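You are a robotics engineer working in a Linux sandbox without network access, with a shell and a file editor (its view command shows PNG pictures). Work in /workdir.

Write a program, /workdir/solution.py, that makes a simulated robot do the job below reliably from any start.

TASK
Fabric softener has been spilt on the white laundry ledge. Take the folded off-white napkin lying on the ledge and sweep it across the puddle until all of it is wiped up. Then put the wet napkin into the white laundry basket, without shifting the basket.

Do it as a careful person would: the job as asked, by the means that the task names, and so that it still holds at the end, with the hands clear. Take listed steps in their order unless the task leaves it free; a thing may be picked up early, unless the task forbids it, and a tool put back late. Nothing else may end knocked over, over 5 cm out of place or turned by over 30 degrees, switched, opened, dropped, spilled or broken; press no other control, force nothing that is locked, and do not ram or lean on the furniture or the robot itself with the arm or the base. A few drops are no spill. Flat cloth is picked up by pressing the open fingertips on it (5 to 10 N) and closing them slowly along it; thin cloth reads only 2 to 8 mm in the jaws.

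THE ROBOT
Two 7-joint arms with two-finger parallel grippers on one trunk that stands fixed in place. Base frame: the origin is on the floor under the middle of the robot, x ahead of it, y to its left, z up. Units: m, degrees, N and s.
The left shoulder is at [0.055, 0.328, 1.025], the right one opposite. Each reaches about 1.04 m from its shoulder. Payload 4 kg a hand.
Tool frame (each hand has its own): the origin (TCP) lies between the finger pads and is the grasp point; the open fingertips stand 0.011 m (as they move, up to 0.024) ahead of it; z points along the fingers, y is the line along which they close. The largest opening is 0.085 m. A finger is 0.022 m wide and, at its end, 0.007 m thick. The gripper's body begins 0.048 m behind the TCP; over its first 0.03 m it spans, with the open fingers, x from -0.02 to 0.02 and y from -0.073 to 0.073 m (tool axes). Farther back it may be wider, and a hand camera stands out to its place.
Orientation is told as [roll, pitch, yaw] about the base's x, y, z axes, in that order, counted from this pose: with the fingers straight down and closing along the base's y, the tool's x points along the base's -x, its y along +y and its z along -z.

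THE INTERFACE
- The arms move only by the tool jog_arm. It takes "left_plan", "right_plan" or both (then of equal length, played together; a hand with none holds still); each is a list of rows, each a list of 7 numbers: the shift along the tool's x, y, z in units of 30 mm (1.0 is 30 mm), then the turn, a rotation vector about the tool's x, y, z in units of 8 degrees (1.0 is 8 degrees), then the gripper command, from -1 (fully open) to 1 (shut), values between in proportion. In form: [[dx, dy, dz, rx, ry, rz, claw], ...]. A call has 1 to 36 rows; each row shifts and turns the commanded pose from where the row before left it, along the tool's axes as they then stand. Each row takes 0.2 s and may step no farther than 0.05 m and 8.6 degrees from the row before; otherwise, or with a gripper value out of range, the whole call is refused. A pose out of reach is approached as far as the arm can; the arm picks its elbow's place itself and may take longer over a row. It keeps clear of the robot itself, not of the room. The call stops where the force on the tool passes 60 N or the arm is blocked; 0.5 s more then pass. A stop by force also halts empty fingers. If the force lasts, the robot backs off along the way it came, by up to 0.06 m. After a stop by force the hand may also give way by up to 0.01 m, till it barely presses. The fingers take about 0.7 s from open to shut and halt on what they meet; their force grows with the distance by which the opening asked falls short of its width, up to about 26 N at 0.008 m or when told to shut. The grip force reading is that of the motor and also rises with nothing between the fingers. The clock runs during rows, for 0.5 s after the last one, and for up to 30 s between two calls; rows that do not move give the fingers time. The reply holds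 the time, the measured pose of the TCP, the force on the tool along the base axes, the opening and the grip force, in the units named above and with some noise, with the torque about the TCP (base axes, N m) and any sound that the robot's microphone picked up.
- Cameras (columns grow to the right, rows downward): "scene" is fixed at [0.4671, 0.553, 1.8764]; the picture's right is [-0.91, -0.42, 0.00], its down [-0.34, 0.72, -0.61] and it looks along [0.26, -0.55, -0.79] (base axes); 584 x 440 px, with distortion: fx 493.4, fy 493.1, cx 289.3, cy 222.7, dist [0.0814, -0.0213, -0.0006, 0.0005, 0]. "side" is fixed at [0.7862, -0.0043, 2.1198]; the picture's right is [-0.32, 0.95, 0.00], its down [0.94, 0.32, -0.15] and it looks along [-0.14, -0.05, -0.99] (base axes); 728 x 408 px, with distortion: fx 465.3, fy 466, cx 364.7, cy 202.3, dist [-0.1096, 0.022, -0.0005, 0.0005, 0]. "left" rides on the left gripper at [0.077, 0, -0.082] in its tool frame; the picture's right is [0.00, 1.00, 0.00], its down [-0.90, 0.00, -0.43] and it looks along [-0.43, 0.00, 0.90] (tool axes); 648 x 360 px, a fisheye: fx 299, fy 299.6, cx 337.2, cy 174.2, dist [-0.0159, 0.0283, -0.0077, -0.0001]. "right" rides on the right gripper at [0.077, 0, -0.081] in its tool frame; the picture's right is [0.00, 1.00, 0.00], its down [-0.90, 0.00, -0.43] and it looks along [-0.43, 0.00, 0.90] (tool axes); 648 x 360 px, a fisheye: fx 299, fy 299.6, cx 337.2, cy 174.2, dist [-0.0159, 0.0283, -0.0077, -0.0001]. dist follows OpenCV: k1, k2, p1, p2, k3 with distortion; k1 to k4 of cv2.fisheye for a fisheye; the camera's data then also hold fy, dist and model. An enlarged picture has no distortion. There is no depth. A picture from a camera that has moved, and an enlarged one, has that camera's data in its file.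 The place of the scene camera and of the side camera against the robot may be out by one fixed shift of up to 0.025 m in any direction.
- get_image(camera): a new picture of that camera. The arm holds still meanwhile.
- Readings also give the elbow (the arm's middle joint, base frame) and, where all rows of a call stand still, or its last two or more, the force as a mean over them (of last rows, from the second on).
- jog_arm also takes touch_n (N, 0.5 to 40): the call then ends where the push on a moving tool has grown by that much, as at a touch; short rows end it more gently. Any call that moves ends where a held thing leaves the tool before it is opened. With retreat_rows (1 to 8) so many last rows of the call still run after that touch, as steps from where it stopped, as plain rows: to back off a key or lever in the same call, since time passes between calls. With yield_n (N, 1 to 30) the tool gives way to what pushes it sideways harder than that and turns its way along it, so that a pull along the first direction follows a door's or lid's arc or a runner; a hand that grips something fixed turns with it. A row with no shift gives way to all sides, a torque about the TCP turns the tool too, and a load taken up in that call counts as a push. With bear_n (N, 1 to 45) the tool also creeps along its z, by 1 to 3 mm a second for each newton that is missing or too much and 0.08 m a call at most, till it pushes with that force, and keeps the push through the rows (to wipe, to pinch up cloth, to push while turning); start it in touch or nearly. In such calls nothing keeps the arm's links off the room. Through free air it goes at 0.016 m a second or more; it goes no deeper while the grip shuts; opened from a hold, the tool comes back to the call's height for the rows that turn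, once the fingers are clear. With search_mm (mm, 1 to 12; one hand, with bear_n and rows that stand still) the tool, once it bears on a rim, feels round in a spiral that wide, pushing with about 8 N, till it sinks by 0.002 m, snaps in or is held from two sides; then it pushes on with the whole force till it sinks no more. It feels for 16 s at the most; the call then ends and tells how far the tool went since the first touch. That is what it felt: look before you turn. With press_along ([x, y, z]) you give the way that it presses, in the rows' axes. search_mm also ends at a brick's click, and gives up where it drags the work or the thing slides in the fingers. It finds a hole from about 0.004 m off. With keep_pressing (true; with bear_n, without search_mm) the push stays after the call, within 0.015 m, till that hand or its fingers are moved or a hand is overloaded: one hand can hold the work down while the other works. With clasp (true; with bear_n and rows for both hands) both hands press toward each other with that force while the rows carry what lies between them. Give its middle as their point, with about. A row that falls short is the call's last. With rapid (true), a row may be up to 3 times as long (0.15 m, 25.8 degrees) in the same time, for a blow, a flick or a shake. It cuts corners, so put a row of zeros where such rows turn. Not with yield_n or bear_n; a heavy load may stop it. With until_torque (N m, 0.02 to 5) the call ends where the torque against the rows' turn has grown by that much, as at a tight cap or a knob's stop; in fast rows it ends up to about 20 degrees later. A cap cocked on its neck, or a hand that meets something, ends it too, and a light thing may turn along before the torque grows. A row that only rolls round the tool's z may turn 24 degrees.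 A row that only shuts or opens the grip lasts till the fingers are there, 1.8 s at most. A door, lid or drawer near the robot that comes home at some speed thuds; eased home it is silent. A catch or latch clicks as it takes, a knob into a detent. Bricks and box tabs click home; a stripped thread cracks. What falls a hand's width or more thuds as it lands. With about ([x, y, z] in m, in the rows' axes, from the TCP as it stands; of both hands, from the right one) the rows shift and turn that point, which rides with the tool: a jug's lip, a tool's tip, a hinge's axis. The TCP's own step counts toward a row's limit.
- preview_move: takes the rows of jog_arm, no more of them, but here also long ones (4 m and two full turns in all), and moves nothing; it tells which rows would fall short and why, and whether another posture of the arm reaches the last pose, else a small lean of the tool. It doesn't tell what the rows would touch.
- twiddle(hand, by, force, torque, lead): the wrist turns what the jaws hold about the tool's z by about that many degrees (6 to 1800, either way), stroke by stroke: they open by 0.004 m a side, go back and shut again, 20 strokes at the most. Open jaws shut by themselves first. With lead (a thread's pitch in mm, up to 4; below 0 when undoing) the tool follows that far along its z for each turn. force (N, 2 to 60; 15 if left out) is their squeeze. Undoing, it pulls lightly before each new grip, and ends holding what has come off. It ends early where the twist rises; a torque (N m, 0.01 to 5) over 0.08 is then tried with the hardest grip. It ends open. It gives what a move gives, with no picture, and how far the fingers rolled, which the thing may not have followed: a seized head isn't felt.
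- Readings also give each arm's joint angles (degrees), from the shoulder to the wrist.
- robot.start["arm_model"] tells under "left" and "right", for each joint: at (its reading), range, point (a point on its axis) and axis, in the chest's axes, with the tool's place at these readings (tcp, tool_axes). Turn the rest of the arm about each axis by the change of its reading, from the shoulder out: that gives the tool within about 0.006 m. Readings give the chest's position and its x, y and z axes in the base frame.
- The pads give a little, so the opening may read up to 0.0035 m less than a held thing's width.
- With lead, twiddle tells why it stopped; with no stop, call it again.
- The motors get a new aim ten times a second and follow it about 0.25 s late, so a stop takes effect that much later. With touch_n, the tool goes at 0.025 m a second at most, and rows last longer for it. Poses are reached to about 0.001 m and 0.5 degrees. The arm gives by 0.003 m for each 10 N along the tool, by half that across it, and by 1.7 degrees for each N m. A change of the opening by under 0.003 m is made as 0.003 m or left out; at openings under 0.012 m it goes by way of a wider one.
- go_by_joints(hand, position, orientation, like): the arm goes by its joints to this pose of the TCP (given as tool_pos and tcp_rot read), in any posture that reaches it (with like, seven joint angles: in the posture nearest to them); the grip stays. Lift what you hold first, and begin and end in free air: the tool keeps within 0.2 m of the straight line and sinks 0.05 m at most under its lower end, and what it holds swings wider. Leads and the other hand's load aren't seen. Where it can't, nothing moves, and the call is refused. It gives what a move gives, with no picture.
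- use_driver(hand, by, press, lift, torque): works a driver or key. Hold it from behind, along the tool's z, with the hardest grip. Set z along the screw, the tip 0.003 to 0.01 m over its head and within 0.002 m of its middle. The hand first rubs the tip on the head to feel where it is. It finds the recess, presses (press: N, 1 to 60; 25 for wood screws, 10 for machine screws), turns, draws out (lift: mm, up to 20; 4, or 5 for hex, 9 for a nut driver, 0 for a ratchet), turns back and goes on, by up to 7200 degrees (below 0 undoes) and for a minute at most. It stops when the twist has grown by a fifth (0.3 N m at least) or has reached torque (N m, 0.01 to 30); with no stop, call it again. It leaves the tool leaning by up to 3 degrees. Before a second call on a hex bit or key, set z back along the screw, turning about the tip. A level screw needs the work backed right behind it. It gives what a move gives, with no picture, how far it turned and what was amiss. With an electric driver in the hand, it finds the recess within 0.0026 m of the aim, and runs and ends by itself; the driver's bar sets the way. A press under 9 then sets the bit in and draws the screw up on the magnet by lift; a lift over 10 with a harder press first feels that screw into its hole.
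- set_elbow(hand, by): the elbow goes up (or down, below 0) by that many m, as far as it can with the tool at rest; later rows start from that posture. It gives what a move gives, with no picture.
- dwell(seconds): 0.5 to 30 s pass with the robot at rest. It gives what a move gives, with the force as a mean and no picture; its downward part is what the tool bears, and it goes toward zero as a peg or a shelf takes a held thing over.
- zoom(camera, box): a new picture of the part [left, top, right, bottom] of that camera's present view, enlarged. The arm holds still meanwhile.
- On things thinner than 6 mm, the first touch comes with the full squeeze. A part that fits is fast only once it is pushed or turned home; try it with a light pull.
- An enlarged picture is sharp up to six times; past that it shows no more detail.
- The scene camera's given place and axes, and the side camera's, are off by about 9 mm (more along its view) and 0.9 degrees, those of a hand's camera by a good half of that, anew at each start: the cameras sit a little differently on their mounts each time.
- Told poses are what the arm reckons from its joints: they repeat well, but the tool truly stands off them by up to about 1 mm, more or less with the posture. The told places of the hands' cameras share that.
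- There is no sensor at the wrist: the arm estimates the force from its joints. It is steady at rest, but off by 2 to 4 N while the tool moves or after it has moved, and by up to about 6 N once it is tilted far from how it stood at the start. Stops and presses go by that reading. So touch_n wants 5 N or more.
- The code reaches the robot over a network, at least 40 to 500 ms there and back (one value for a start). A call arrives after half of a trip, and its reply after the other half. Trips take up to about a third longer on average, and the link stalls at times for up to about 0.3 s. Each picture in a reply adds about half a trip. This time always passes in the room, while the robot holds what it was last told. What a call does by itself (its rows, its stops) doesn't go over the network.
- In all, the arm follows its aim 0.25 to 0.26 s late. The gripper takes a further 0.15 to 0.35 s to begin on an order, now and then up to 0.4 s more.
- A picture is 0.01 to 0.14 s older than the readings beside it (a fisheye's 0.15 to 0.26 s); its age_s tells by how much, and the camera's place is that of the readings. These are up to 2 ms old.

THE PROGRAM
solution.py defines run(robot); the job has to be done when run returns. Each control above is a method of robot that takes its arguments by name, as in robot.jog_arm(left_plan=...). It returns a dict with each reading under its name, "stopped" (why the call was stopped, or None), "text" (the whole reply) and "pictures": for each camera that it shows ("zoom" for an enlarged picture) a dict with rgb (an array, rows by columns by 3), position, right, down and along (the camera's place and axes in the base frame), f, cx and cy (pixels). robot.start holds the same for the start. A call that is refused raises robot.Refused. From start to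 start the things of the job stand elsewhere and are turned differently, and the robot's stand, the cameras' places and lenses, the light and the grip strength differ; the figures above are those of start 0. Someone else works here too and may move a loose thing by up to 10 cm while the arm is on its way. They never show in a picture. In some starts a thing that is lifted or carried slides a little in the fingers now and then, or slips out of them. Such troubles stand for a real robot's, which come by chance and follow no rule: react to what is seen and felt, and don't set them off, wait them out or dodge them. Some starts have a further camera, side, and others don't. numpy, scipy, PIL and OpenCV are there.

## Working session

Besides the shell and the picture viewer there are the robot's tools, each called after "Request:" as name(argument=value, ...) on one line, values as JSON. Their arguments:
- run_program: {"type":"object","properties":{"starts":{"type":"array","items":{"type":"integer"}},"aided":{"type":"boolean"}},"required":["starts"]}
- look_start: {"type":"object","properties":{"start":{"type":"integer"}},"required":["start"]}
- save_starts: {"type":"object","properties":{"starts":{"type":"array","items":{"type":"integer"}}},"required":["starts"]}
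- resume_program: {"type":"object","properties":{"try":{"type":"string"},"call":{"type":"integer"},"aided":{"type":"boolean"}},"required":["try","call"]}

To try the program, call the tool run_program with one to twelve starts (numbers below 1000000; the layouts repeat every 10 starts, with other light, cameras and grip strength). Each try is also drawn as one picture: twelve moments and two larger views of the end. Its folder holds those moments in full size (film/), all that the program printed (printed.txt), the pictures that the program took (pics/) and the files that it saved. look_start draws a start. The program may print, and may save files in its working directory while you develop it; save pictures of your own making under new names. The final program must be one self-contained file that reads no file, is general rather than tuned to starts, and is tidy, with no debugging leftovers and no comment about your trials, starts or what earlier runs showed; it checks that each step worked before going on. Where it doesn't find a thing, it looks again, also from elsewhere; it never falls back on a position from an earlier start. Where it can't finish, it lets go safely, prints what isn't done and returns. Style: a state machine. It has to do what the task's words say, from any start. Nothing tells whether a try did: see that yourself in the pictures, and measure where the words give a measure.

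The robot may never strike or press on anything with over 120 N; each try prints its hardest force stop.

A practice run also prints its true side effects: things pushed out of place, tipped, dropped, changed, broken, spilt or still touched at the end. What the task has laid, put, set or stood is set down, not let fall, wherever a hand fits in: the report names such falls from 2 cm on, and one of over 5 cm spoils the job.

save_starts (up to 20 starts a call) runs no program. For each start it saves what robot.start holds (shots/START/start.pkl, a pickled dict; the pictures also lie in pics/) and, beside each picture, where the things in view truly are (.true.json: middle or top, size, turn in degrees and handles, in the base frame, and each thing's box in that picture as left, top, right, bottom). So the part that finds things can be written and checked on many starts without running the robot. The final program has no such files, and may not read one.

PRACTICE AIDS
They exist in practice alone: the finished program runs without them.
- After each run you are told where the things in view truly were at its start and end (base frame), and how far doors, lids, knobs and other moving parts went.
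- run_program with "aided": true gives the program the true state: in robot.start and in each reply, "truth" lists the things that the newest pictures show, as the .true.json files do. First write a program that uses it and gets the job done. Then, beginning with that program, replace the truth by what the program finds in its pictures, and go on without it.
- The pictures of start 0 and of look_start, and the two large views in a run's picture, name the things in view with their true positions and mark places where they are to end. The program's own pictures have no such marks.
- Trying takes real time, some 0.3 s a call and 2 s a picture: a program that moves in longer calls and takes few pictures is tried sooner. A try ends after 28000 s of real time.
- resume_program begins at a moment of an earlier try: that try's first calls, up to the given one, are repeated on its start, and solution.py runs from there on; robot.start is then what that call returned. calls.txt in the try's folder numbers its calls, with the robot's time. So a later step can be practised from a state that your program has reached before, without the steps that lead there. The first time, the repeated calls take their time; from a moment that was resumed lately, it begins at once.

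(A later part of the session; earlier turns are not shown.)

```bash
cd /workdir && sed -n 420,1000p solution.py
```

```text
    def misses(values, marks):
        place, seat = unpack(values)
        return np.concatenate([((view.pixels(in_room(points, place), seat) - pixels) * normals).sum(1)
                               for view, (points, pixels, normals, _) in zip(views, marks)] + [values[3:]])

    values = np.array([*basket.centre[:2], np.radians(basket.yaw), *np.zeros(6)])
    limits = np.array([np.inf] * 3 + [3.0] * 6)
    for window in (12, 12, 8, 5, 3):
        marks = [basket_marks(view, *unpack(values), window) for view in views]
        values = optimize.least_squares(misses, values, args=(marks,), bounds=(-limits, limits),
                                        loss="soft_l1", f_scale=0.7, x_scale="jac", max_nfev=15).x
    matched = (np.abs(misses(values, marks)[:-6]) < 1.0).sum()
    if matched < max(40, 0.78 * sum(mark[3] for mark in marks)):
        return None, mount
    return unpack(values)


def find_basket(view, near, mount, mount_slack):
    """The basket's place from one view, or None."""
    for guess in [near, *basket_guesses(view, near.centre, mount)]:
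        basket, _ = fit_basket([view], guess, mount, mount_slack)
        if basket is not None:
            return basket
    return None


# ---------------------------------------------------------------- planning the way into the basket

def hand_points(opening):
    """Points on the hand's and the wrist's outline, in the tool frame."""
    def spread(low, high):
        return np.linspace(low, high, int((high - low) / 0.014) + 2)

    pad, knuckle = opening / 2 + 0.014, 0.064 + 0.1 * opening
    boxes = [((-0.011, 0.011), (-pad, pad), (-0.02, 0.024)),
             ((-0.02, 0.02), (-knuckle, knuckle), (-0.085, -0.045)),
             ((0.055, 0.105), (-0.018, 0.018), (-0.115, -0.068)),
             ((0.03, 0.082), (-0.046, 0.046), (-0.165, -0.135)),
             ((-0.072, -0.03), (-0.02, 0.02), (-0.115, -0.07))]
    points = [box_points(spread(*x), y, spread(*z)) for x, y, z in boxes]
    for z in np.arange(-0.08, -0.33, -0.014):
        radius = np.interp(-z, [0.13, 0.15, 0.21, 0.23], [0.043, 0.047, 0.047, 0.056])
        points.append([radius * direction(angle) + z * UP for angle in range(0, 360, 30)])
    return np.vstack(points)


def basket_clearance(points, basket):
    """The least distance from the points to the basket's wall and rim; below 0 where they cut it."""
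    local = (points - basket.centre) @ rotation("z", basket.yaw)
    height = np.clip((local[:, 2:] - BASKET_FLOOR_HEIGHT) / (BASKET_RIM_HEIGHT - BASKET_FLOOR_HEIGHT), 0, 1)
    half_axes = BASKET_FLOOR + height * (BASKET_MOUTH - BASKET_FLOOR)
    unit = np.abs(local[:, :2]) / half_axes + 1e-9
    radius = np.linalg.norm(unit, ord=BASKET_ROUNDNESS, axis=1)
    steepness = np.linalg.norm((unit / radius[:, None]) ** (BASKET_ROUNDNESS - 1) / half_axes, axis=1)
    inside = (1 - radius) / steepness
    above = local[:, 2] - BASKET_RIM_HEIGHT - 0.04 * (unit[:, 1] > 0.92)    # handles at the ends
    return np.where(above > 0, np.hypot(above, np.maximum(inside, 0)), np.maximum(inside, above)).min()


def plan_set_down(basket, load):
    """The left hand's way from over the basket to where the held napkin's edge meets its floor.

    Chooses the heading, pitch and place that leave the most room to the basket and to the end of the
    arm's reach. Returns a function from the way's fraction (0 to 1) to the pose, and that room.
    """
    outline = np.vstack([hand_points(RELEASE_OPENING), load])

    def way_of(choice):
        heading, pitch, x, y = choice
        depth = (load @ level(heading, pitch).T)[:, 2].min()
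        end = lifted(basket.centre + [x, y, 0], BASKET_FLOOR_HEIGHT - depth)
        start = lifted(end - 0.05 * direction(heading), CARRY_HEIGHT)
        return lambda part: (start + part * (end - start),
                             level(heading, np.interp(part, [0, FEEL_FROM], [ENTRY_PITCH, pitch])))

    def room(choice):
        least = np.inf
        for position, axes in map(way_of(choice), (0.0, 0.4, 0.65, FEEL_FROM, 1.0)):
            least = min(least, 4 * spare_reach(LEFT_SHOULDER, position, axes),
                        basket_clearance(outline @ axes.T + position, basket))
        return least

    def cost(choice):
        return -min(room(choice), 0.035) + 2e-4 * (abs(choice[0] + 10) + choice[1]) + 0.03 * abs(choice[3])

    guesses = sorted(box_points((-30, -10), (46, 52, 58), (-0.03, 0.0), (0.0, 0.04)), key=cost)
    simplex = np.vstack([np.zeros(4), np.diag([8.0, 3.0, 0.015, 0.03])])
    fits = [optimize.minimize(cost, guess, method="Nelder-Mead",
                              options={"initial_simplex": guess + simplex, "maxfev": 200})
            for guess in guesses[:2]]
    best = min(fits, key=lambda fit: fit.fun).x
    return way_of(best), room(best)


# ---------------------------------------------------------------- moving

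class Setback(Exception):
    """A step did not work out."""


class Arm:
    """One arm, moved through poses (position, tool axes) in the base frame."""

    def __init__(self, robot, side, way_up):
        self.robot, self.side = robot, side
        self.opening = FULL_OPENING
        self.way_up = way_up    # the shift that takes the level hand from before the ledge to above it
        self.way_out = []       # the pose in free air from which the hand came down to the ledge
        self.way_back = []      # poses that lead back to where the held napkin was taken
        self._note(robot.start)

    def _note(self, reply):
        self.position = np.array(reply[f"{self.side}_tool_pos"], float)
        self.axes = rotation("xyz", reply[f"{self.side}_tcp_rot"]) @ FINGERS_DOWN
        self.width = reply[f"{self.side}_grip_width"]
        self.stopped = reply.get("stopped")

    @property
    def holds_napkin(self):
        return self.opening == 0 and 0.4 * NAPKIN_THICKNESS < self.width < 1.5 * NAPKIN_THICKNESS

    def _play(self, steps, **options):
        rows = [[*map(float, step), 1 - 2 * self.opening / FULL_OPENING] for step in steps]
        for first in range(0, len(rows), 36):
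            reply = self.robot.jog_arm(**{f"{self.side}_plan": rows[first:first + 36]}, **options)
            self._note(reply)
            if self.stopped or "out of reach" in reply["text"]:
                break

    def _follow(self, poses, step, turn, **options):
        position, axes, steps = self.position, self.axes, []
        for goal, goal_axes in poses:
            twist = Rotation.from_matrix(axes.T @ goal_axes).as_rotvec(degrees=True)
            count = int(max(np.linalg.norm(goal - position) / step, np.linalg.norm(twist) / turn)) + 1
            for _ in range(count):
                steps.append([*(axes.T @ (goal - position) / count / 0.03), *(twist / count / 8)])
                axes = axes @ Rotation.from_rotvec(twist / count, degrees=True).as_matrix()
            position = goal
        self._play(steps, **options)

    def _expect(self, position, axes):
        turn = np.degrees(Rotation.from_matrix(self.axes.T @ axes).magnitude())
        if np.linalg.norm(self.position - position) > 0.012 or turn > 5:
            raise Setback(f"the {self.side} hand fell short ({self.stopped or 'out of reach'})")

    def move(self, *poses, step=0.035, turn=7.0):
        self._follow(poses, step, turn)
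        self._expect(*poses[-1])

    def carry(self, *poses, step, turn=7.0):
        """Move with the napkin in the jaws, and make sure that it is still there."""
        self.way_back.insert(0, (self.position, self.axes))
        self._follow(poses, step, turn)
        if not self.holds_napkin:
            raise Setback(f"the napkin left the {self.side} hand")
        self._expect(*poses[-1])

    def lift_off(self, height):
        """Straight up from the napkin; parting from it may halt the first try."""
        pose = (self.position + height * UP, self.axes)
        self._follow([pose], 0.02, 7.0)
        if self.stopped:
            self.move(pose)

    def feel(self, position, step=0.004):
        """Creep toward a position; True where something was touched on the way."""
        self._follow([(position, self.axes)], step, 7.0, touch_n=TOUCH_FORCE)
        return bool(self.stopped)

    def drag(self, *poses):
        """Move level through the poses while the fingertips keep pressing down."""
        for position, axes in poses:
            self._follow([(lifted(position, self.position[2]), axes)], 0.012, 2.0,
                         bear_n=PRESS_FORCE, press_along=(self.axes.T @ -UP).tolist())
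            self._expect(lifted(position, self.position[2]), axes)

    def set_jaws(self, opening):
        self.opening = opening
        self._play(np.zeros((2, 6)))

    def take_posture(self, position, axes, joints):
        """Go to a pose in the posture nearest to these joint angles, or else in the present one."""
        angles = Rotation.from_matrix(axes @ FINGERS_DOWN).as_euler("xyz", degrees=True)
        for _ in range(3):
            try:
                self._note(self.robot.go_by_joints(hand=self.side, position=position.tolist(),
                                                   orientation=angles.tolist(), like=joints))
                break
            except self.robot.Refused as refusal:
                print(f"The {self.side} arm could not change its posture: {refusal}")
        else:
            self._follow([(position, axes)], 0.035, 7.0)
        self._expect(position, axes)

    def put_back(self):
        """Carry the napkin back the way it came."""
        while self.holds_napkin and self.way_back:
            self.move(self.way_back[0], step=0.02)
            self.way_back.pop(0)

    def rise(self, step=0.035):
        """Take the empty hand up to free air, the way it came down."""
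        way = [pose for pose in self.way_back if pose[0][2] > FREE_HEIGHT] + self.way_out
        if way and self.position[2] < FREE_HEIGHT:
            self.move(way[0], step=step)
        self.way_back, self.way_out = [], []

    def look_from(self, pose):
        """A view from this pose, or from as near to it as the arm reaches."""
        self._follow([pose], 0.035, 7.0)
        if self.stopped:
            raise Setback(f"the {self.side} hand was stopped ({self.stopped})")
        return self.look()

    def look(self, load=None):
        reply = self.robot.get_image(camera=self.side)
        return View(reply["pictures"][self.side], self.position, self.axes, self.width, load)


# ---------------------------------------------------------------- the job

class Job:
    """The state machine: each state is a method that returns the next state, or None at the end."""

    VISITS = {"prepare": 10, "survey": 30, "slide": 14, "fetch": 5}    # at most; any other state: 8
    LEFT_REST = (np.array([0.45, 0.33, 1.30]), leaning(40))
    RIGHT_REST = (np.array([0.45, -0.33, 1.18]), leaning(20))

    def __init__(self, robot):
        self.robot = robot
        self.left = Arm(robot, "left", way_up=(0, 0, 0.07))
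        self.right = Arm(robot, "right", way_up=(0, -0.08, 0.07))    # sideways, or its elbow folds too far
        self.ledge = None
        self.napkin = None
        self.wet = None         # (inward, leftward) of the cells of the ledge seen wet so far
        self.basket = None
        self.mount = None       # the left camera's shift and turn on the tool
        self.load = None        # the corners of the napkin in the left hand, in its tool frame
        self.takes = self.wipes = 0
        self.swept = self.wiped = self.dry = self.in_basket = False

    def run(self):
        visits, state = {}, self.prepare
        while state is not None:
            name = state.__name__
            visits[name] = visits.get(name, 0) + 1
            if visits[name] > self.VISITS.get(name, 8):
                print(f"Giving up: the step '{name}' keeps coming back.")
                state = self.give_up
            try:
                state = state()
            except (Setback, self.robot.Refused, ValueError) as trouble:    # the last from a failed fit
                print(f"Setback in the step '{name}': {trouble}")
                state = self.recover

    # ---- states: on the ledge

    def prepare(self):
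        """Bring both arms, elbows up, into postures that can reach straight ahead."""
        self.right.take_posture(*self.RIGHT_REST, [-20, 10, -15, 95, 0, 60, 0])
        self.left.take_posture(*self.LEFT_REST, [0, 5, 0, 95, 0, 60, 0])
        return self.survey

    def survey(self):
        """Find the napkin, the ledge and what is still wet, from one viewpoint after another."""
        self.right.opening = FULL_OPENING
        for shift in ((0, 0, 0), (0.04, 0.07, -0.03), (-0.04, -0.08, 0.03), (0.03, -0.2, -0.03)):
            above = (0.60, -0.33, 1.16) if self.ledge is None else self.ledge.point(-0.05, -0.24, 1.15)
            view = self.right.look_from((np.add(above, shift), leaning(31)))
            self.napkin = self.napkin_in(view)
            plan = Plan(view, LEDGE_HEIGHT, view.position[:2] + [0.07, 0], (0.22, 0.42))
            self.ledge = find_ledge(plan, self.napkin) or self.ledge
            if self.napkin is not None and self.ledge is not None:
                self.judge_wetness(plan)
                if self.wet is not None:
                    break
        if self.napkin is None or self.ledge is None:
            print("The napkin or the ledge is not to be seen.")
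            return self.give_up
        return self.next_on_ledge()

    def slide(self):
        """Slide the napkin under the fingertips to where a hand can take it."""
        place, turn = self.place_wanted(), self.turn_wanted()
        pose_at = self.press_on_napkin(turn, place[0])
        path = [pose_at(place, 1.0)]
        # The napkin follows a turn of the fingertips only while it slides.
        if abs(turn) > 300 * np.linalg.norm(self.ledge.measure(self.napkin.centre) - place) + 4:
            path.insert(0, pose_at((0.115, place[1]), 0.5))
        self.right.drag(*path)
        self.right.lift_off(0.06)
        return self.survey

    def take(self):
        """Take the napkin by its overhanging corner with the right hand and try the grip with a lift."""
        hand, heading = self.right, self.ledge.yaw + RIGHT_TAKE_HEADING
        corner = self.napkin.centre - 0.095 * direction(self.napkin.yaw + 45)
        between = (self.ledge.point(-0.12, self.place_wanted()[1] - 0.12, 1.06), leaning(45, 10))
        self.takes += 1
        self.grip_overhang(hand, corner, heading, 0.009, between)
        hand.carry((hand.position + 0.04 * UP, level(heading)), step=0.015)
        return self.sweep

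    def sweep(self):
        """Sweep the held napkin flat across the puddle and back, and leave it lying at the edge."""
        hand = self.right
        taken_at, axes = hand.way_back[0]
        start = taken_at - 0.002 * UP
        beyond = self.ledge.point(self.ledge.measure(start)[0], self.wet[:, 1].min() - 0.07, start[2])
        hand.carry((start, axes), (beyond, level(self.ledge.yaw + 10)), step=0.012)
        self.swept = True
        hand.carry((start, axes), step=0.012)
        self.withdraw(hand)
        return self.survey

    def wipe(self):
        """Press the napkin down and rub it to and fro, in two lanes, over all that is wet or smeared."""
        self.wipes += 1
        half = NAPKIN_SIDE / 2
        (near, right), (far, left) = self.wet.min(0) - SMEAR, self.wet.max(0) + SMEAR
        near, far = np.clip([near + half, far - half], 0.06, LEDGE_FREE_DEPTH - half - 0.02)
        left = min(left + half, -half - 0.04)
        pose_at = self.press_on_napkin(quarter(self.ledge.yaw - self.napkin.yaw), near)
        in_reach = [end for end in np.arange(half + 0.04 - LEDGE_FREE_LENGTH, left, 0.005)
                    if spare_reach(RIGHT_SHOULDER, *pose_at((far, end), 1.0)) > 0.012]
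        corners = []
        for end in np.maximum([right, right - 0.04], min(in_reach, default=left)):
            corners += [(near, end), (far, end), (far, left), (far, end), (near, end), (near, left)]
        self.right.drag(pose_at((near, left), 0.0), *[pose_at(corner, 1.0) for corner in corners])
        self.wiped = True
        self.right.lift_off(0.06)
        return self.survey

    # ---- states: into the basket

    def locate_basket(self):
        """Find the basket with the left camera, from two sides, which also tells the camera's seat."""
        hand, unknown_seat = self.left, (np.zeros(6), 0.005)
        guess = Basket(self.ledge.point(0.18, 0.30), self.ledge.yaw)
        for shift in ((-0.23, 0, 0), (-0.26, 0.07, 0.02), (-0.26, -0.07, 0.02)):
            first = hand.look_from((lifted(guess.centre, 1.36) + shift, leaning(54)))
            basket = find_basket(first, guess, *unknown_seat)
            if basket is None:
                continue
            second = hand.look_from(self.over(basket))
            self.basket, self.mount = fit_basket([first, second], basket, *unknown_seat)
            if self.basket is not None:
                return self.fetch
        print("The basket is not to be seen.")
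        return self.give_up

    def fetch(self):
        """Take the napkin by its overhanging side with the left hand, while the right one watches."""
        hand, heading = self.left, self.napkin.yaw
        self.right.move((self.ledge.point(-0.05, LEFT_TAKE_PLACE[1] - 0.29, 1.15), leaning(31)))
        side = self.napkin.centre - NAPKIN_SIDE / 2 * direction(heading)
        between = self.ledge.point(-0.11, LEFT_TAKE_PLACE[1] + 0.06, CARRY_HEIGHT - 0.04)
        edge_error = self.grip_overhang(hand, side, heading, 0.005, (between, level(heading, 15)))
        seen = self.napkin_in(self.right.look())
        if seen is None or self.has_moved(seen):
            raise Setback("the napkin does not lie in the left hand as expected")
        corners = box_points(*[(-0.5, 0.5)] * 3) * [NAPKIN_SIDE, NAPKIN_SIDE, NAPKIN_THICKNESS]
        centre = lifted(self.napkin.centre + edge_error, hand.position[2])
        self.load = (corners @ rotation("z", self.napkin.yaw).T + centre - hand.position) @ hand.axes
        return self.carry

    def carry(self):
        """Lift the napkin over the ledge, carry it level to the basket and check the basket's place."""
        hand = self.left
        start, flat = hand.position, hand.axes
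        over, tilted = self.over(self.basket)
        for goal in (start + 0.04 * UP, self.ledge.point(0.02, -0.16, start[2] + 0.10),
                     self.ledge.point(0.03, -0.13, CARRY_HEIGHT), over):
            hand.carry((goal, flat), step=0.025)
        for shift in ((0, 0, 0), (-0.06, 0.03, 0.04), (-0.06, 0.12, 0.04)):
            hand.carry((over + shift, tilted), step=0.025)
            basket = find_basket(hand.look(self.load * [1.1, 2.2, 1]), self.basket, self.mount, 0.0005)
            if basket is not None:
                if np.linalg.norm(basket.centre - self.basket.centre) > 0.012:
                    self.basket = basket
                return self.set_down
        raise Setback("the basket is not where it was")

    def set_down(self):
        """Lower the napkin until its far edge stands on the basket's floor, and let it lie back there."""
        hand = self.left
        way, room = plan_set_down(self.basket, self.load)
        if room < 0:
            print("The hand does not fit into the basket from here.")
            return self.give_up
        hand.carry(way(0.0), step=0.025, turn=5.0)
        hand.carry(way(FEEL_FROM), step=0.012)
        # On the floor the napkin either pushes back or turns in the jaws, so a touch need not be felt.
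        hand.feel(way(1.0)[0] - min(0.7 * room, 0.022) * UP, 0.003)
        hand.set_jaws(RELEASE_OPENING)
        hand.rise(step=0.015)
        return self.verify

    def verify(self):
        """Look into the basket for the napkin."""
        hand = self.left
        hand.opening = FULL_OPENING
        for shift in ((-0.15, 0, 0), (-0.14, 0.07, 0), (-0.14, -0.07, 0)):
            view = hand.look_from((lifted(self.basket.centre + shift, FREE_HEIGHT + 0.005), leaning(43)))
            plan = Plan(view, BASKET_FLOOR_HEIGHT + 0.012, self.basket.centre[:2], (0.16, 0.24))
            napkin = find_napkin(plan, least_outline=0.5)     # the basket's slots can look like speckle
            self.in_basket = napkin is not None and basket_clearance(
                lifted(napkin.centre, BASKET_FLOOR_HEIGHT)[None], self.basket) > 0.03
            if self.in_basket:
                break
        hand.move(self.LEFT_REST)
        if self.in_basket:
            return self.finish
        self.load = None
        return self.prepare

    # ---- states: trouble and the end

    def recover(self):
        """Put down what is held and free the hands; a napkin lost on the way may lie in the basket."""
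        self.free_hands()
        self.left.move(self.LEFT_REST)
        self.right.move(self.RIGHT_REST)
        return self.prepare if self.load is None else self.verify

    def give_up(self):
        try:
            self.free_hands()
        except (Setback, self.robot.Refused) as trouble:
            print(f"A hand could not be withdrawn: {trouble}")
        return self.finish

    def finish(self):
        if not self.dry:
            print("Not done: the ledge was not seen dry.")
        if not self.in_basket:
            print("Not done: the napkin was not seen in the basket.")
        if self.dry and self.in_basket:
            print("Done: the puddle is wiped up and the napkin lies in the basket.")

    # ---- steps that the states share

    @staticmethod
    def over(basket):
        """A pose from which the left hand, gripping level, looks into the basket."""
        return lifted(basket.centre + [-0.15, -0.05, 0], BASKET_RIM_HEIGHT + 0.15), level(-15, 33)

    def napkin_in(self, view):
        plan = Plan(view, LEDGE_HEIGHT + 0.011, view.position[:2] + [0.07, 0], (0.22, 0.42))
        napkin = find_napkin(plan)
        if napkin is None or self.ledge is None:
            return napkin
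        inward, leftward = self.ledge.measure(napkin.centre)
        return napkin if 0.0 < inward < LEDGE_FREE_DEPTH and -LEDGE_FREE_LENGTH < leftward < 0.03 else None

    def has_moved(self, seen):
        return np.linalg.norm(seen.centre - self.napkin.centre) > 0.022

    def judge_wetness(self, plan):
        """Note where the ledge is wet; after a whole wipe that left nothing to see, it is dry."""
        if self.dry:
            return
        bare = bare_ledge(plan, self.ledge, self.napkin)
        cells = self.ledge.measure(np.stack([plan.x, plan.y], -1))
        liquid = find_liquid(plan, bare)
        if liquid.any():
            self.wet = cells[liquid] if self.wet is None else np.vstack([self.wet, cells[liquid]])
        if self.wiped:
            was_wet = ((cells > self.wet.min(0) - SMEAR) & (cells < self.wet.max(0) + SMEAR)).all(-1)
            self.dry = bare[was_wet].mean() > 0.75 and not (liquid | find_film(plan, bare, was_wet)).any()

    def place_wanted(self):
        """Where the napkin should lie to be taken; after a failed grip the right hand tries elsewhere."""
        if self.wiping_over():
            return LEFT_TAKE_PLACE
        return RIGHT_TAKE_PLACE[0], RIGHT_TAKE_PLACE[1] - 0.06 * self.takes

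    def turn_wanted(self):
        return quarter(self.ledge.yaw + NAPKIN_YAW - self.napkin.yaw)

    def wiping_over(self):
        return self.dry or self.wipes >= 4

    def next_on_ledge(self):
        if not self.wiping_over() and (self.swept or self.takes >= 3):
            return self.wipe
        miss = np.abs(self.ledge.measure(self.napkin.centre) - self.place_wanted())
        if miss[0] > 0.009 or miss[1] > 0.025 or abs(self.turn_wanted()) > 8:
            return self.slide
        if self.wiping_over():
            return self.locate_basket
        if self.wet is None:
            print("No puddle is to be seen, so the whole free strip of the ledge is wiped.")
            self.wet = np.array([[SMEAR, -2 * SMEAR],
                                 [LEDGE_FREE_DEPTH - SMEAR, 3 * SMEAR - LEDGE_FREE_LENGTH]])
        return self.take

    def press_on_napkin(self, turn, inward_wanted):
        """Set the right fingertips on the napkin, following it if it is moved meanwhile.

        Returns the hand's pose as a function of the napkin's place on the ledge and the part of `turn` made.
        """
        hand, axes = self.right, leaning(PRESS_TILT, -turn / 2)
        lowest = LEDGE_HEIGHT + NAPKIN_THICKNESS + 0.003
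        second_descent = False
        for _ in range(5):
            inward, leftward = self.ledge.measure(self.napkin.centre)
            # Near its middle, but over the ledge all the way and clear of the washer.
            off_middle = max(min(0.115 - inward, 0.0), 0.04 - min(inward, inward_wanted))
            spot = self.ledge.point(inward + off_middle, leftward - np.clip(leftward + 0.09, 0, 0.05))
            hand.move((lifted(spot - [0.02, 0, 0], 1.02), axes))
            seen = self.napkin_in(hand.look())
            if seen is None:
                raise Setback("the napkin is not where it was")
            if self.has_moved(seen):
                self.napkin = seen
                continue
            hand.way_out = [(hand.position, axes)]
            hand.move((lifted(spot, lowest + 0.024), axes), step=0.025)
            touched = hand.feel(lifted(spot, lowest))
            seen = self.napkin_in(hand.look())
            if touched and (second_descent or (seen is not None and not self.has_moved(seen))):
                break
            second_descent = True
            hand.lift_off(0.05)
        else:
            raise Setback("the fingertips did not get onto the napkin")
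        hand.way_out = []
        offset = lifted(hand.position - self.napkin.centre, 0.0)

        def pose_at(place, part):
            turned = rotation("z", part * turn)
            return self.ledge.point(*place) + turned @ offset, turned @ axes
        return pose_at

    def grip_overhang(self, hand, overhang, heading, gap, between):
        """Close a level hand on the napkin's overhanging part, with the lower finger `gap` from the ledge.

        Returns how far the ledge's edge was felt to lie from where it was seen.
        """
        axes, along = level(heading), direction(heading)
        across = np.radians(heading - self.ledge.yaw)
        tip = 0.023 * np.cos(across) + 0.011 * abs(np.sin(across))
        overhang = lifted(overhang, LEDGE_HEIGHT + NAPKIN_THICKNESS / 2)
        contact = overhang - along * (self.ledge.measure(overhang)[0] + tip) / np.cos(across)
        stand_off = overhang - 0.07 * along
        hand.move(between)
        hand.way_out = [between]
        hand.opening = TAKE_OPENING
        hand.move((stand_off + hand.way_up, axes), (stand_off, axes))
        hand.move((contact - 0.018 * along, axes), step=0.015)
        if not hand.feel(contact + 0.018 * along, 0.003):
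            raise Setback("the ledge's edge was not felt")
        edge_error = (self.ledge.measure(hand.position)[0] + tip) * direction(self.ledge.yaw)
        hand.move((lifted(hand.position - gap * along, overhang[2]), axes), step=0.005)
        hand.set_jaws(0.0)
        if not hand.holds_napkin:
            raise Setback(f"the {hand.side} hand closed on nothing")
        return edge_error

    def withdraw(self, hand):
        """Open the hand, back it off the ledge's edge if it is level there, and take it up."""
        if hand.opening == 0:
            hand.set_jaws(TAKE_OPENING)
        along = hand.axes[:, 2]
        if abs(along[2]) < 0.2 and hand.position[2] < LEDGE_HEIGHT + 0.1:
            clear = hand.position - max(self.ledge.measure(hand.position)[0] + 0.105, 0.0) * along
            hand.move((clear, hand.axes), (clear + hand.way_up, hand.axes))
        hand.rise()

    def free_hands(self):
        for hand in (self.left, self.right):
            hand.put_back()
            self.withdraw(hand)


def run(robot):
    Job(robot).run()
```

Request:
run_program(starts=[20010,21121,22232,23343,24454,25565,26676,27787,28898,29909])

```text
start 20010: the program ran to its end; ended at 265 s after 155 calls; force stops 0; side effects: none; picture: runs/022_start20010/film.png
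truly, at the start (base frame, m): folded napkin middle [0.726, -0.221, 0.907], turned -101.0 degrees; white laundry basket top [0.835, 0.185, 0.937], turned -90.0 degrees; washer program button middle [0.489, 0.331, 0.888], slid to -0.0 (shut 0.0, open 0.003); washer water level button middle [0.489, 0.276, 0.888], slid to -0.0 (shut 0.0, open 0.003); washer start button middle [0.489, 0.09, 0.888], slid to -0.0 (shut 0.0, open 0.003); washer power button middle [0.489, 0.035, 0.888], slid to -0.0 (shut 0.0, open 0.003)
truly, at the end (base frame, m): folded napkin middle [0.847, 0.173, 0.944], turned -94.0 degrees; white laundry basket top [0.835, 0.185, 0.937], turned -90.0 degrees; washer program button middle [0.489, 0.331, 0.888], slid to -0.0 (shut 0.0, open 0.003); washer water level button middle [0.489, 0.276, 0.888], slid to -0.0 (shut 0.0, open 0.003); dryer timer dial middle [0.728, -0.471, 1.486], turned to 0.0 degrees (shut 0.0, open 240.0)
truly, parts that move: washer program button slides from 0 (shut) to 3 (open) mm: -0 at the start, -0 to -0 on the way, -0 at the end; washer water level button slides from 0 (shut) to 3 (open) mm: -0 at the start, -0 to -0 on the way, -0 at the end; washer start button slides from 0 (shut) to 3 (open) mm: -0 at the start, -0 to -0 on the way, -0 at the end; washer power button slides from 0 (shut) to 3 (open) mm: -0 at the start, -0 to -0 on the way, -0 at the end; dryer timer dial turns from 0 (shut) to 240 (open) degrees: 0 at the start, 0 to 0 on the way, 0 at the end; dryer heat dial turns from -50 (shut) to 50 (open) degrees: 0 at the start, 0 to 0 on the way, 0 at the end; washing machine lid turns from 0 (shut) to 100 (open) degrees: -0 at the start, -0 to -0 on the way, -0 at the end; right switch on the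 ledge power point turns from -10 (shut) to 10 (open) degrees: -10 at the start, -10 to -10 on the way, -10 at the end
Setback in the step 'set_down': the napkin left the left hand
Not done: the ledge was not seen dry.

start 21121: the program ran to its end; ended at 247 s after 156 calls; force stops 0; side effects: none; picture: runs/022_start21121/film.png
truly, at the start (base frame, m): folded napkin middle [0.741, -0.206, 0.907], turned -5.0 degrees; white laundry basket top [0.835, 0.235, 0.937], turned -90.0 degrees; washer water level button middle [0.489, 0.326, 0.888], slid to -0.0 (shut 0.0, open 0.003); washer program button middle [0.489, 0.381, 0.888], slid to -0.0 (shut 0.0, open 0.003); washer start button middle [0.489, 0.14, 0.888], slid to -0.0 (shut 0.0, open 0.003); washer power button middle [0.489, 0.085, 0.888], slid to -0.0 (shut 0.0, open 0.003)
truly, at the end (base frame, m): folded napkin middle [0.849, 0.229, 0.944], turned -3.0 degrees; white laundry basket top [0.835, 0.235, 0.937], turned -90.0 degrees; washer water level button middle [0.489, 0.326, 0.888], slid to -0.0 (shut 0.0, open 0.003); washer program button middle [0.489, 0.381, 0.888], slid to -0.0 (shut 0.0, open 0.003); dryer timer dial middle [0.728, -0.421, 1.486], turned to 0.0 degrees (shut 0.0, open 240.0); dryer heat dial middle [0.728, -0.498, 1.486], turned to 0.0 degrees (shut -50.0, open 50.0)
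truly, parts that move: washer water level button slides from 0 (shut) to 3 (open) mm: -0 at the start, -0 to -0 on the way, -0 at the end; washer program button slides from 0 (shut) to 3 (open) mm: -0 at the start, -0 to -0 on the way, -0 at the end; washer start button slides from 0 (shut) to 3 (open) mm: -0 at the start, -0 to -0 on the way, -0 at the end; washer power button slides from 0 (shut) to 3 (open) mm: -0 at the start, -0 to -0 on the way, -0 at the end; dryer timer dial turns from 0 (shut) to 240 (open) degrees: 0 at the start, 0 to 0 on the way, 0 at the end; dryer heat dial turns from -50 (shut) to 50 (open) degrees: 0 at the start, 0 to 0 on the way, 0 at the end; washing machine lid turns from 0 (shut) to 100 (open) degrees: -0 at the start, -0 to -0 on the way, -0 at the end; hot washing machine tap turns from 0 (shut) to 180 (open) degrees: 180 at the start, 180 to 180 on the way, 180 at the end
Setback in the step 'set_down': the napkin left the left hand
Not done: the ledge was not seen dry.

start 22232: the program ran to its end; ended at 295 s after 154 calls; force stops 0; side effects: none; picture: runs/022_start22232/film.png
truly, at the start (base frame, m): folded napkin middle [0.783, -0.319, 0.907], turned 83.0 degrees; white laundry basket top [0.835, 0.135, 0.937], turned -90.0 degrees; washer program button middle [0.489, 0.281, 0.888], slid to -0.0 (shut 0.0, open 0.003); washer water level button middle [0.489, 0.226, 0.888], slid to -0.0 (shut 0.0, open 0.003); washer start button middle [0.489, 0.04, 0.888], slid to -0.0 (shut 0.0, open 0.003); washer power button middle [0.489, -0.015, 0.888], slid to -0.0 (shut 0.0, open 0.003)
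truly, at the end (base frame, m): folded napkin middle [0.808, 0.144, 0.944], turned 89.0 degrees; white laundry basket top [0.835, 0.135, 0.937], turned -90.0 degrees; folded jute bag middle [0.814, -0.921, 1.114], turned -90.0 degrees; dryer heat dial middle [0.728, -0.598, 1.486], turned to 0.0 degrees (shut -50.0, open 50.0); paisley shopping bag middle [0.88, -0.889, 1.095], turned -90.0 degrees; folded jute bag middle [0.874, -0.921, 1.121], turned -90.0 degrees; right switch on the ledge power point middle [0.7, -1.033, 1.099], turned to -10.0 degrees (shut -10.0, open 10.0); dryer timer dial middle [0.728, -0.521, 1.486], turned to 0.0 degrees (shut 0.0, open 240.0); washer program button middle [0.489, 0.281, 0.888], slid to -0.0 (shut 0.0, open 0.003); folded jute bag middle [0.934, -0.921, 1.109], turned -90.0 degrees; washer water level button middle [0.489, 0.226, 0.888], slid to -0.0 (shut 0.0, open 0.003)
truly, parts that move: washer program button slides from 0 (shut) to 3 (open) mm: -0 at the start, -0 to -0 on the way, -0 at the end; washer water level button slides from 0 (shut) to 3 (open) mm: -0 at the start, -0 to -0 on the way, -0 at the end; washer start button slides from 0 (shut) to 3 (open) mm: -0 at the start, -0 to -0 on the way, -0 at the end; washer power button slides from 0 (shut) to 3 (open) mm: -0 at the start, -0 to -0 on the way, -0 at the end; dryer timer dial turns from 0 (shut) to 240 (open) degrees: 0 at the start, 0 to 0 on the way, 0 at the end; dryer heat dial turns from -50 (shut) to 50 (open) degrees: 0 at the start, 0 to 0 on the way, 0 at the end; washing machine lid turns from 0 (shut) to 100 (open) degrees: -0 at the start, -0 to -0 on the way, -0 at the end; hot washing machine tap turns from 0 (shut) to 180 (open) degrees: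 180 at the start, 180 to 180 on the way, 180 at the end
Not done: the ledge was not seen dry.

start 23343: the program ran to its end; ended at 264 s after 146 calls; force stops 0; side effects: none; picture: runs/022_start23343/film.png
truly, at the start (base frame, m): folded napkin middle [0.752, -0.303, 0.907], turned -25.0 degrees; white laundry basket top [0.835, 0.135, 0.937], turned -90.0 degrees; washer program button middle [0.489, 0.281, 0.888], slid to -0.0 (shut 0.0, open 0.003); washer water level button middle [0.489, 0.226, 0.888], slid to -0.0 (shut 0.0, open 0.003); washer start button middle [0.489, 0.04, 0.888], slid to -0.0 (shut 0.0, open 0.003); washer power button middle [0.489, -0.015, 0.888], slid to -0.0 (shut 0.0, open 0.003)
truly, at the end (base frame, m): folded napkin middle [0.808, 0.147, 0.944], turned -3.0 degrees; white laundry basket top [0.835, 0.135, 0.937], turned -90.0 degrees; folded jute bag middle [0.814, -0.921, 1.114], turned -90.0 degrees; dryer heat dial middle [0.728, -0.598, 1.486], turned to 0.0 degrees (shut -50.0, open 50.0); paisley shopping bag middle [0.88, -0.889, 1.095], turned -90.0 degrees; folded jute bag middle [0.874, -0.921, 1.121], turned -90.0 degrees; dryer timer dial middle [0.728, -0.521, 1.486], turned to 0.0 degrees (shut 0.0, open 240.0); washer program button middle [0.489, 0.281, 0.888], slid to -0.0 (shut 0.0, open 0.003); folded jute bag middle [0.934, -0.921, 1.109], turned -90.0 degrees; washer water level button middle [0.489, 0.226, 0.888], slid to -0.0 (shut 0.0, open 0.003)
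truly, parts that move: washer program button slides from 0 (shut) to 3 (open) mm: -0 at the start, -0 to -0 on the way, -0 at the end; washer water level button slides from 0 (shut) to 3 (open) mm: -0 at the start, -0 to -0 on the way, -0 at the end; washer start button slides from 0 (shut) to 3 (open) mm: -0 at the start, -0 to -0 on the way, -0 at the end; washer power button slides from 0 (shut) to 3 (open) mm: -0 at the start, -0 to -0 on the way, -0 at the end; dryer timer dial turns from 0 (shut) to 240 (open) degrees: 0 at the start, 0 to 0 on the way, 0 at the end; dryer heat dial turns from -50 (shut) to 50 (open) degrees: 0 at the start, 0 to 0 on the way, 0 at the end; washing machine lid turns from 0 (shut) to 100 (open) degrees: -0 at the start, -0 to -0 on the way, -0 at the end; hot washing machine tap turns from 0 (shut) to 180 (open) degrees: 180 at the start, 180 to 180 on the way, 180 at the end
Not done: the ledge was not seen dry.

start 24454: the program ran to its end; ended at 248 s after 144 calls; force stops 0; side effects: none; picture: runs/022_start24454/film.png
truly, at the start (base frame, m): folded napkin middle [0.757, -0.254, 0.907], turned 84.0 degrees; white laundry basket top [0.835, 0.185, 0.937], turned -90.0 degrees; washer program button middle [0.489, 0.331, 0.888], slid to -0.0 (shut 0.0, open 0.003); washer water level button middle [0.489, 0.276, 0.888], slid to -0.0 (shut 0.0, open 0.003); washer start button middle [0.489, 0.09, 0.888], slid to -0.0 (shut 0.0, open 0.003); washer power button middle [0.489, 0.035, 0.888], slid to -0.0 (shut 0.0, open 0.003)
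truly, at the end (base frame, m): folded napkin middle [0.81, 0.182, 0.944], turned 89.0 degrees; white laundry basket top [0.835, 0.185, 0.937], turned -90.0 degrees; folded jute bag middle [0.814, -0.871, 1.114], turned -90.0 degrees; dryer heat dial middle [0.728, -0.548, 1.486], turned to 0.0 degrees (shut -50.0, open 50.0); paisley shopping bag middle [0.88, -0.839, 1.095], turned -90.0 degrees; dryer timer dial middle [0.728, -0.471, 1.486], turned to 0.0 degrees (shut 0.0, open 240.0); right switch on the ledge power point middle [0.7, -0.983, 1.099], turned to -10.0 degrees (shut -10.0, open 10.0); washer program button middle [0.489, 0.331, 0.888], slid to -0.0 (shut 0.0, open 0.003); washer water level button middle [0.489, 0.276, 0.888], slid to -0.0 (shut 0.0, open 0.003)
truly, parts that move: washer program button slides from 0 (shut) to 3 (open) mm: -0 at the start, -0 to -0 on the way, -0 at the end; washer water level button slides from 0 (shut) to 3 (open) mm: -0 at the start, -0 to -0 on the way, -0 at the end; washer start button slides from 0 (shut) to 3 (open) mm: -0 at the start, -0 to -0 on the way, -0 at the end; washer power button slides from 0 (shut) to 3 (open) mm: -0 at the start, -0 to -0 on the way, -0 at the end; dryer timer dial turns from 0 (shut) to 240 (open) degrees: 0 at the start, 0 to 0 on the way, 0 at the end; dryer heat dial turns from -50 (shut) to 50 (open) degrees: 0 at the start, 0 to 0 on the way, 0 at the end; washing machine lid turns from 0 (shut) to 100 (open) degrees: -0 at the start, -0 to -0 on the way, -0 at the end; hot washing machine tap turns from 0 (shut) to 180 (open) degrees: 180 at the start, 180 to 180 on the way, 180 at the end
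Setback in the step 'wipe': the right hand fell short (stopped in row 3 (right hand): the held thing left the tool; the commanded pose is now the measured one)
Setback in the step 'wipe': the right hand fell short (stopped in row 3 (right hand): the held thing left the tool; the commanded pose is now the measured one)
Not done: the ledge was not seen dry.

start 25565: the program ran to its end; ended at 266 s after 154 calls; force stops 0; side effects: none; picture: runs/022_start25565/film.png
truly, at the start (base frame, m): folded napkin middle [0.848, -0.259, 0.907], turned -94.0 degrees; white laundry basket top [0.885, 0.135, 0.937], turned -90.0 degrees; washer program button middle [0.539, 0.281, 0.888], slid to -0.0 (shut 0.0, open 0.003); washer water level button middle [0.539, 0.226, 0.888], slid to -0.0 (shut 0.0, open 0.003); washer start button middle [0.539, 0.04, 0.888], slid to -0.0 (shut 0.0, open 0.003); washer power button middle [0.539, -0.015, 0.888], slid to -0.0 (shut 0.0, open 0.003)
truly, at the end (base frame, m): folded napkin middle [0.862, 0.174, 0.944], turned -94.0 degrees; white laundry basket top [0.885, 0.135, 0.937], turned -90.0 degrees; folded jute bag middle [0.864, -0.921, 1.114], turned -90.0 degrees; dryer heat dial middle [0.778, -0.598, 1.486], turned to 0.0 degrees (shut -50.0, open 50.0); paisley shopping bag middle [0.93, -0.889, 1.095], turned -90.0 degrees; folded jute bag middle [0.924, -0.921, 1.121], turned -90.0 degrees; right switch on the ledge power point middle [0.75, -1.033, 1.099], turned to -10.0 degrees (shut -10.0, open 10.0); dryer timer dial middle [0.778, -0.521, 1.486], turned to 0.0 degrees (shut 0.0, open 240.0); folded jute bag middle [0.984, -0.921, 1.109], turned -90.0 degrees; washer program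 button middle [0.539, 0.281, 0.888], slid to -0.0 (shut 0.0, open 0.003); washer water level button middle [0.539, 0.226, 0.888], slid to -0.0 (shut 0.0, open 0.003)
truly, parts that move: washer program button slides from 0 (shut) to 3 (open) mm: -0 at the start, -0 to -0 on the way, -0 at the end; washer water level button slides from 0 (shut) to 3 (open) mm: -0 at the start, -0 to -0 on the way, -0 at the end; washer start button slides from 0 (shut) to 3 (open) mm: -0 at the start, -0 to -0 on the way, -0 at the end; washer power button slides from 0 (shut) to 3 (open) mm: -0 at the start, -0 to -0 on the way, -0 at the end; dryer timer dial turns from 0 (shut) to 240 (open) degrees: 0 at the start, 0 to 0 on the way, 0 at the end; washing machine lid turns from 0 (shut) to 100 (open) degrees: -0 at the start, -0 to -0 on the way, -0 at the end; cold washing machine tap turns from 0 (shut) to 180 (open) degrees: 180 at the start, 180 to 180 on the way, 180 at the end; dryer heat dial turns from -50 (shut) to 50 (open) degrees: 0 at the start, 0 to 0 on the way, 0 at the end
Not done: the ledge was not seen dry.

start 26676: the program ran to its end; ended at 245 s after 155 calls; force stops 0; side effects: none; picture: runs/022_start26676/film.png
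truly, at the start (base frame, m): folded napkin middle [0.783, -0.203, 0.907], turned -180.0 degrees; white laundry basket top [0.835, 0.185, 0.937], turned -90.0 degrees; washer program button middle [0.489, 0.331, 0.888], slid to -0.0 (shut 0.0, open 0.003); washer water level button middle [0.489, 0.276, 0.888], slid to -0.0 (shut 0.0, open 0.003); washer start button middle [0.489, 0.09, 0.888], slid to -0.0 (shut 0.0, open 0.003); washer power button middle [0.489, 0.035, 0.888], slid to -0.0 (shut 0.0, open 0.003)
truly, at the end (base frame, m): folded napkin middle [0.808, 0.194, 0.944], turned 177.0 degrees; white laundry basket top [0.835, 0.185, 0.937], turned -90.0 degrees; folded jute bag middle [0.814, -0.871, 1.114], turned -90.0 degrees; dryer heat dial middle [0.728, -0.548, 1.486], turned to 0.0 degrees (shut -50.0, open 50.0); paisley shopping bag middle [0.88, -0.839, 1.095], turned -90.0 degrees; dryer timer dial middle [0.728, -0.471, 1.486], turned to 0.0 degrees (shut 0.0, open 240.0); folded jute bag middle [0.874, -0.871, 1.121], turned -90.0 degrees; washer program button middle [0.489, 0.331, 0.888], slid to -0.0 (shut 0.0, open 0.003); folded jute bag middle [0.934, -0.871, 1.109], turned -90.0 degrees
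truly, parts that move: washer program button slides from 0 (shut) to 3 (open) mm: -0 at the start, -0 to -0 on the way, -0 at the end; washer water level button slides from 0 (shut) to 3 (open) mm: -0 at the start, -0 to -0 on the way, -0 at the end; washer start button slides from 0 (shut) to 3 (open) mm: -0 at the start, -0 to -0 on the way, -0 at the end; washer power button slides from 0 (shut) to 3 (open) mm: -0 at the start, -0 to -0 on the way, -0 at the end; dryer timer dial turns from 0 (shut) to 240 (open) degrees: 0 at the start, 0 to 0 on the way, 0 at the end; dryer heat dial turns from -50 (shut) to 50 (open) degrees: 0 at the start, 0 to 0 on the way, 0 at the end; washing machine lid turns from 0 (shut) to 100 (open) degrees: -0 at the start, -0 to -0 on the way, -0 at the end; cold washing machine tap turns from 0 (shut) to 180 (open) degrees: 180 at the start, 180 to 180 on the way, 180 at the end
Not done: the ledge was not seen dry.

start 27787: the program ran to its end; ended at 285 s after 147 calls; force stops 0; side effects: none; picture: runs/022_start27787/film.png
truly, at the start (base frame, m): folded napkin middle [0.794, -0.194, 0.907], turned -179.0 degrees; white laundry basket top [0.835, 0.285, 0.937], turned -90.0 degrees; washer water level button middle [0.489, 0.376, 0.888], slid to -0.0 (shut 0.0, open 0.003); washer program button middle [0.489, 0.431, 0.888], slid to -0.0 (shut 0.0, open 0.003); washer start button middle [0.489, 0.19, 0.888], slid to -0.0 (shut 0.0, open 0.003); washer power button middle [0.489, 0.135, 0.888], slid to -0.0 (shut 0.0, open 0.003)
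truly, at the end (base frame, m): folded napkin middle [0.847, 0.276, 0.944], turned 175.0 degrees; white laundry basket top [0.835, 0.285, 0.937], turned -90.0 degrees; washer water level button middle [0.489, 0.376, 0.888], slid to -0.0 (shut 0.0, open 0.003); dryer timer dial middle [0.728, -0.371, 1.486], turned to 0.0 degrees (shut 0.0, open 240.0); washer program button middle [0.489, 0.431, 0.888], slid to -0.0 (shut 0.0, open 0.003); dryer heat dial middle [0.728, -0.448, 1.486], turned to 0.0 degrees (shut -50.0, open 50.0); washer start button middle [0.489, 0.19, 0.888], slid to -0.0 (shut 0.0, open 0.003)
truly, parts that move: washer water level button slides from 0 (shut) to 3 (open) mm: -0 at the start, -0 to -0 on the way, -0 at the end; washer program button slides from 0 (shut) to 3 (open) mm: -0 at the start, -0 to -0 on the way, -0 at the end; washer start button slides from 0 (shut) to 3 (open) mm: -0 at the start, -0 to -0 on the way, -0 at the end; washer power button slides from 0 (shut) to 3 (open) mm: -0 at the start, -0 to -0 on the way, -0 at the end; dryer timer dial turns from 0 (shut) to 240 (open) degrees: 0 at the start, 0 to 0 on the way, 0 at the end; dryer heat dial turns from -50 (shut) to 50 (open) degrees: 0 at the start, 0 to 0 on the way, 0 at the end; washing machine lid turns from 0 (shut) to 100 (open) degrees: -0 at the start, -0 to -0 on the way, -0 at the end; hot washing machine tap turns from 0 (shut) to 180 (open) degrees: 180 at the start, 180 to 180 on the way, 180 at the end
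Setback in the step 'set_down': the napkin left the left hand
Not done: the ledge was not seen dry.

start 28898: the program ran to its end; ended at 257 s after 154 calls; force stops 0; side effects: none; picture: runs/022_start28898/film.png
truly, at the start (base frame, m): folded napkin middle [0.784, -0.204, 0.907], turned 164.0 degrees; white laundry basket top [0.885, 0.235, 0.937], turned -90.0 degrees; washer water level button middle [0.539, 0.326, 0.888], slid to -0.0 (shut 0.0, open 0.003); washer program button middle [0.539, 0.381, 0.888], slid to -0.0 (shut 0.0, open 0.003); washer start button middle [0.539, 0.14, 0.888], slid to -0.0 (shut 0.0, open 0.003); washer power button middle [0.539, 0.085, 0.888], slid to -0.0 (shut 0.0, open 0.003)
truly, at the end (base frame, m): folded napkin middle [0.866, 0.249, 0.944], turned -180.0 degrees; white laundry basket top [0.885, 0.235, 0.937], turned -90.0 degrees; folded jute bag middle [0.864, -0.821, 1.114], turned -90.0 degrees; dryer heat dial middle [0.778, -0.498, 1.486], turned to 0.0 degrees (shut -50.0, open 50.0); paisley shopping bag middle [0.93, -0.789, 1.095], turned -90.0 degrees; folded jute bag middle [0.924, -0.821, 1.121], turned -90.0 degrees; dryer timer dial middle [0.778, -0.421, 1.486], turned to 0.0 degrees (shut 0.0, open 240.0); washer water level button middle [0.539, 0.326, 0.888], slid to -0.0 (shut 0.0, open 0.003); folded jute bag middle [0.984, -0.821, 1.109], turned -90.0 degrees; washer program button middle [0.539, 0.381, 0.888], slid to -0.0 (shut 0.0, open 0.003)
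truly, parts that move: washer water level button slides from 0 (shut) to 3 (open) mm: -0 at the start, -0 to -0 on the way, -0 at the end; washer program button slides from 0 (shut) to 3 (open) mm: -0 at the start, -0 to -0 on the way, -0 at the end; washer start button slides from 0 (shut) to 3 (open) mm: -0 at the start, -0 to -0 on the way, -0 at the end; washer power button slides from 0 (shut) to 3 (open) mm: -0 at the start, -0 to -0 on the way, -0 at the end; dryer timer dial turns from 0 (shut) to 240 (open) degrees: 0 at the start, 0 to 0 on the way, 0 at the end; dryer heat dial turns from -50 (shut) to 50 (open) degrees: 0 at the start, 0 to 0 on the way, 0 at the end; washing machine lid turns from 0 (shut) to 100 (open) degrees: -0 at the start, -0 to -0 on the way, -0 at the end; hot washing machine tap turns from 0 (shut) to 180 (open) degrees: 180 at the start, 180 to 180 on the way, 180 at the end
Not done: the ledge was not seen dry.

start 29909: the program ran to its end; ended at 238 s after 146 calls; force stops 0; side effects: none; picture: runs/022_start29909/film.png
truly, at the start (base frame, m): folded napkin middle [0.787, -0.237, 0.907], turned -28.0 degrees; white laundry basket top [0.885, 0.185, 0.937], turned -90.0 degrees; washer program button middle [0.539, 0.331, 0.888], slid to -0.0 (shut 0.0, open 0.003); washer water level button middle [0.539, 0.276, 0.888], slid to -0.0 (shut 0.0, open 0.003); washer start button middle [0.539, 0.09, 0.888], slid to -0.0 (shut 0.0, open 0.003); washer power button middle [0.539, 0.035, 0.888], slid to -0.0 (shut 0.0, open 0.003)
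truly, at the end (base frame, m): folded napkin middle [0.864, 0.22, 0.944], turned -1.0 degrees; white laundry basket top [0.885, 0.185, 0.937], turned -90.0 degrees; folded jute bag middle [0.864, -0.871, 1.114], turned -90.0 degrees; dryer heat dial middle [0.778, -0.548, 1.486], turned to 0.0 degrees (shut -50.0, open 50.0); paisley shopping bag middle [0.93, -0.839, 1.095], turned -90.0 degrees; folded jute bag middle [0.924, -0.871, 1.121], turned -90.0 degrees; dryer timer dial middle [0.778, -0.471, 1.486], turned to 0.0 degrees (shut 0.0, open 240.0); washer program button middle [0.539, 0.331, 0.888], slid to -0.0 (shut 0.0, open 0.003); washer water level button middle [0.539, 0.276, 0.888], slid to -0.0 (shut 0.0, open 0.003)
truly, parts that move: washer program button slides from 0 (shut) to 3 (open) mm: -0 at the start, -0 to -0 on the way, -0 at the end; washer water level button slides from 0 (shut) to 3 (open) mm: -0 at the start, -0 to -0 on the way, -0 at the end; washer start button slides from 0 (shut) to 3 (open) mm: -0 at the start, -0 to -0 on the way, -0 at the end; washer power button slides from 0 (shut) to 3 (open) mm: -0 at the start, -0 to -0 on the way, -0 at the end; dryer timer dial turns from 0 (shut) to 240 (open) degrees: 0 at the start, 0 to 0 on the way, 0 at the end; dryer heat dial turns from -50 (shut) to 50 (open) degrees: 0 at the start, 0 to 0 on the way, 0 at the end; washing machine lid turns from 0 (shut) to 100 (open) degrees: -0 at the start, -0 to -0 on the way, -0 at the end; right switch on the ledge power point turns from -10 (shut) to 10 (open) degrees: -10 at the start, -10 to -10 on the way, -10 at the end
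Not done: the ledge was not seen dry.
```

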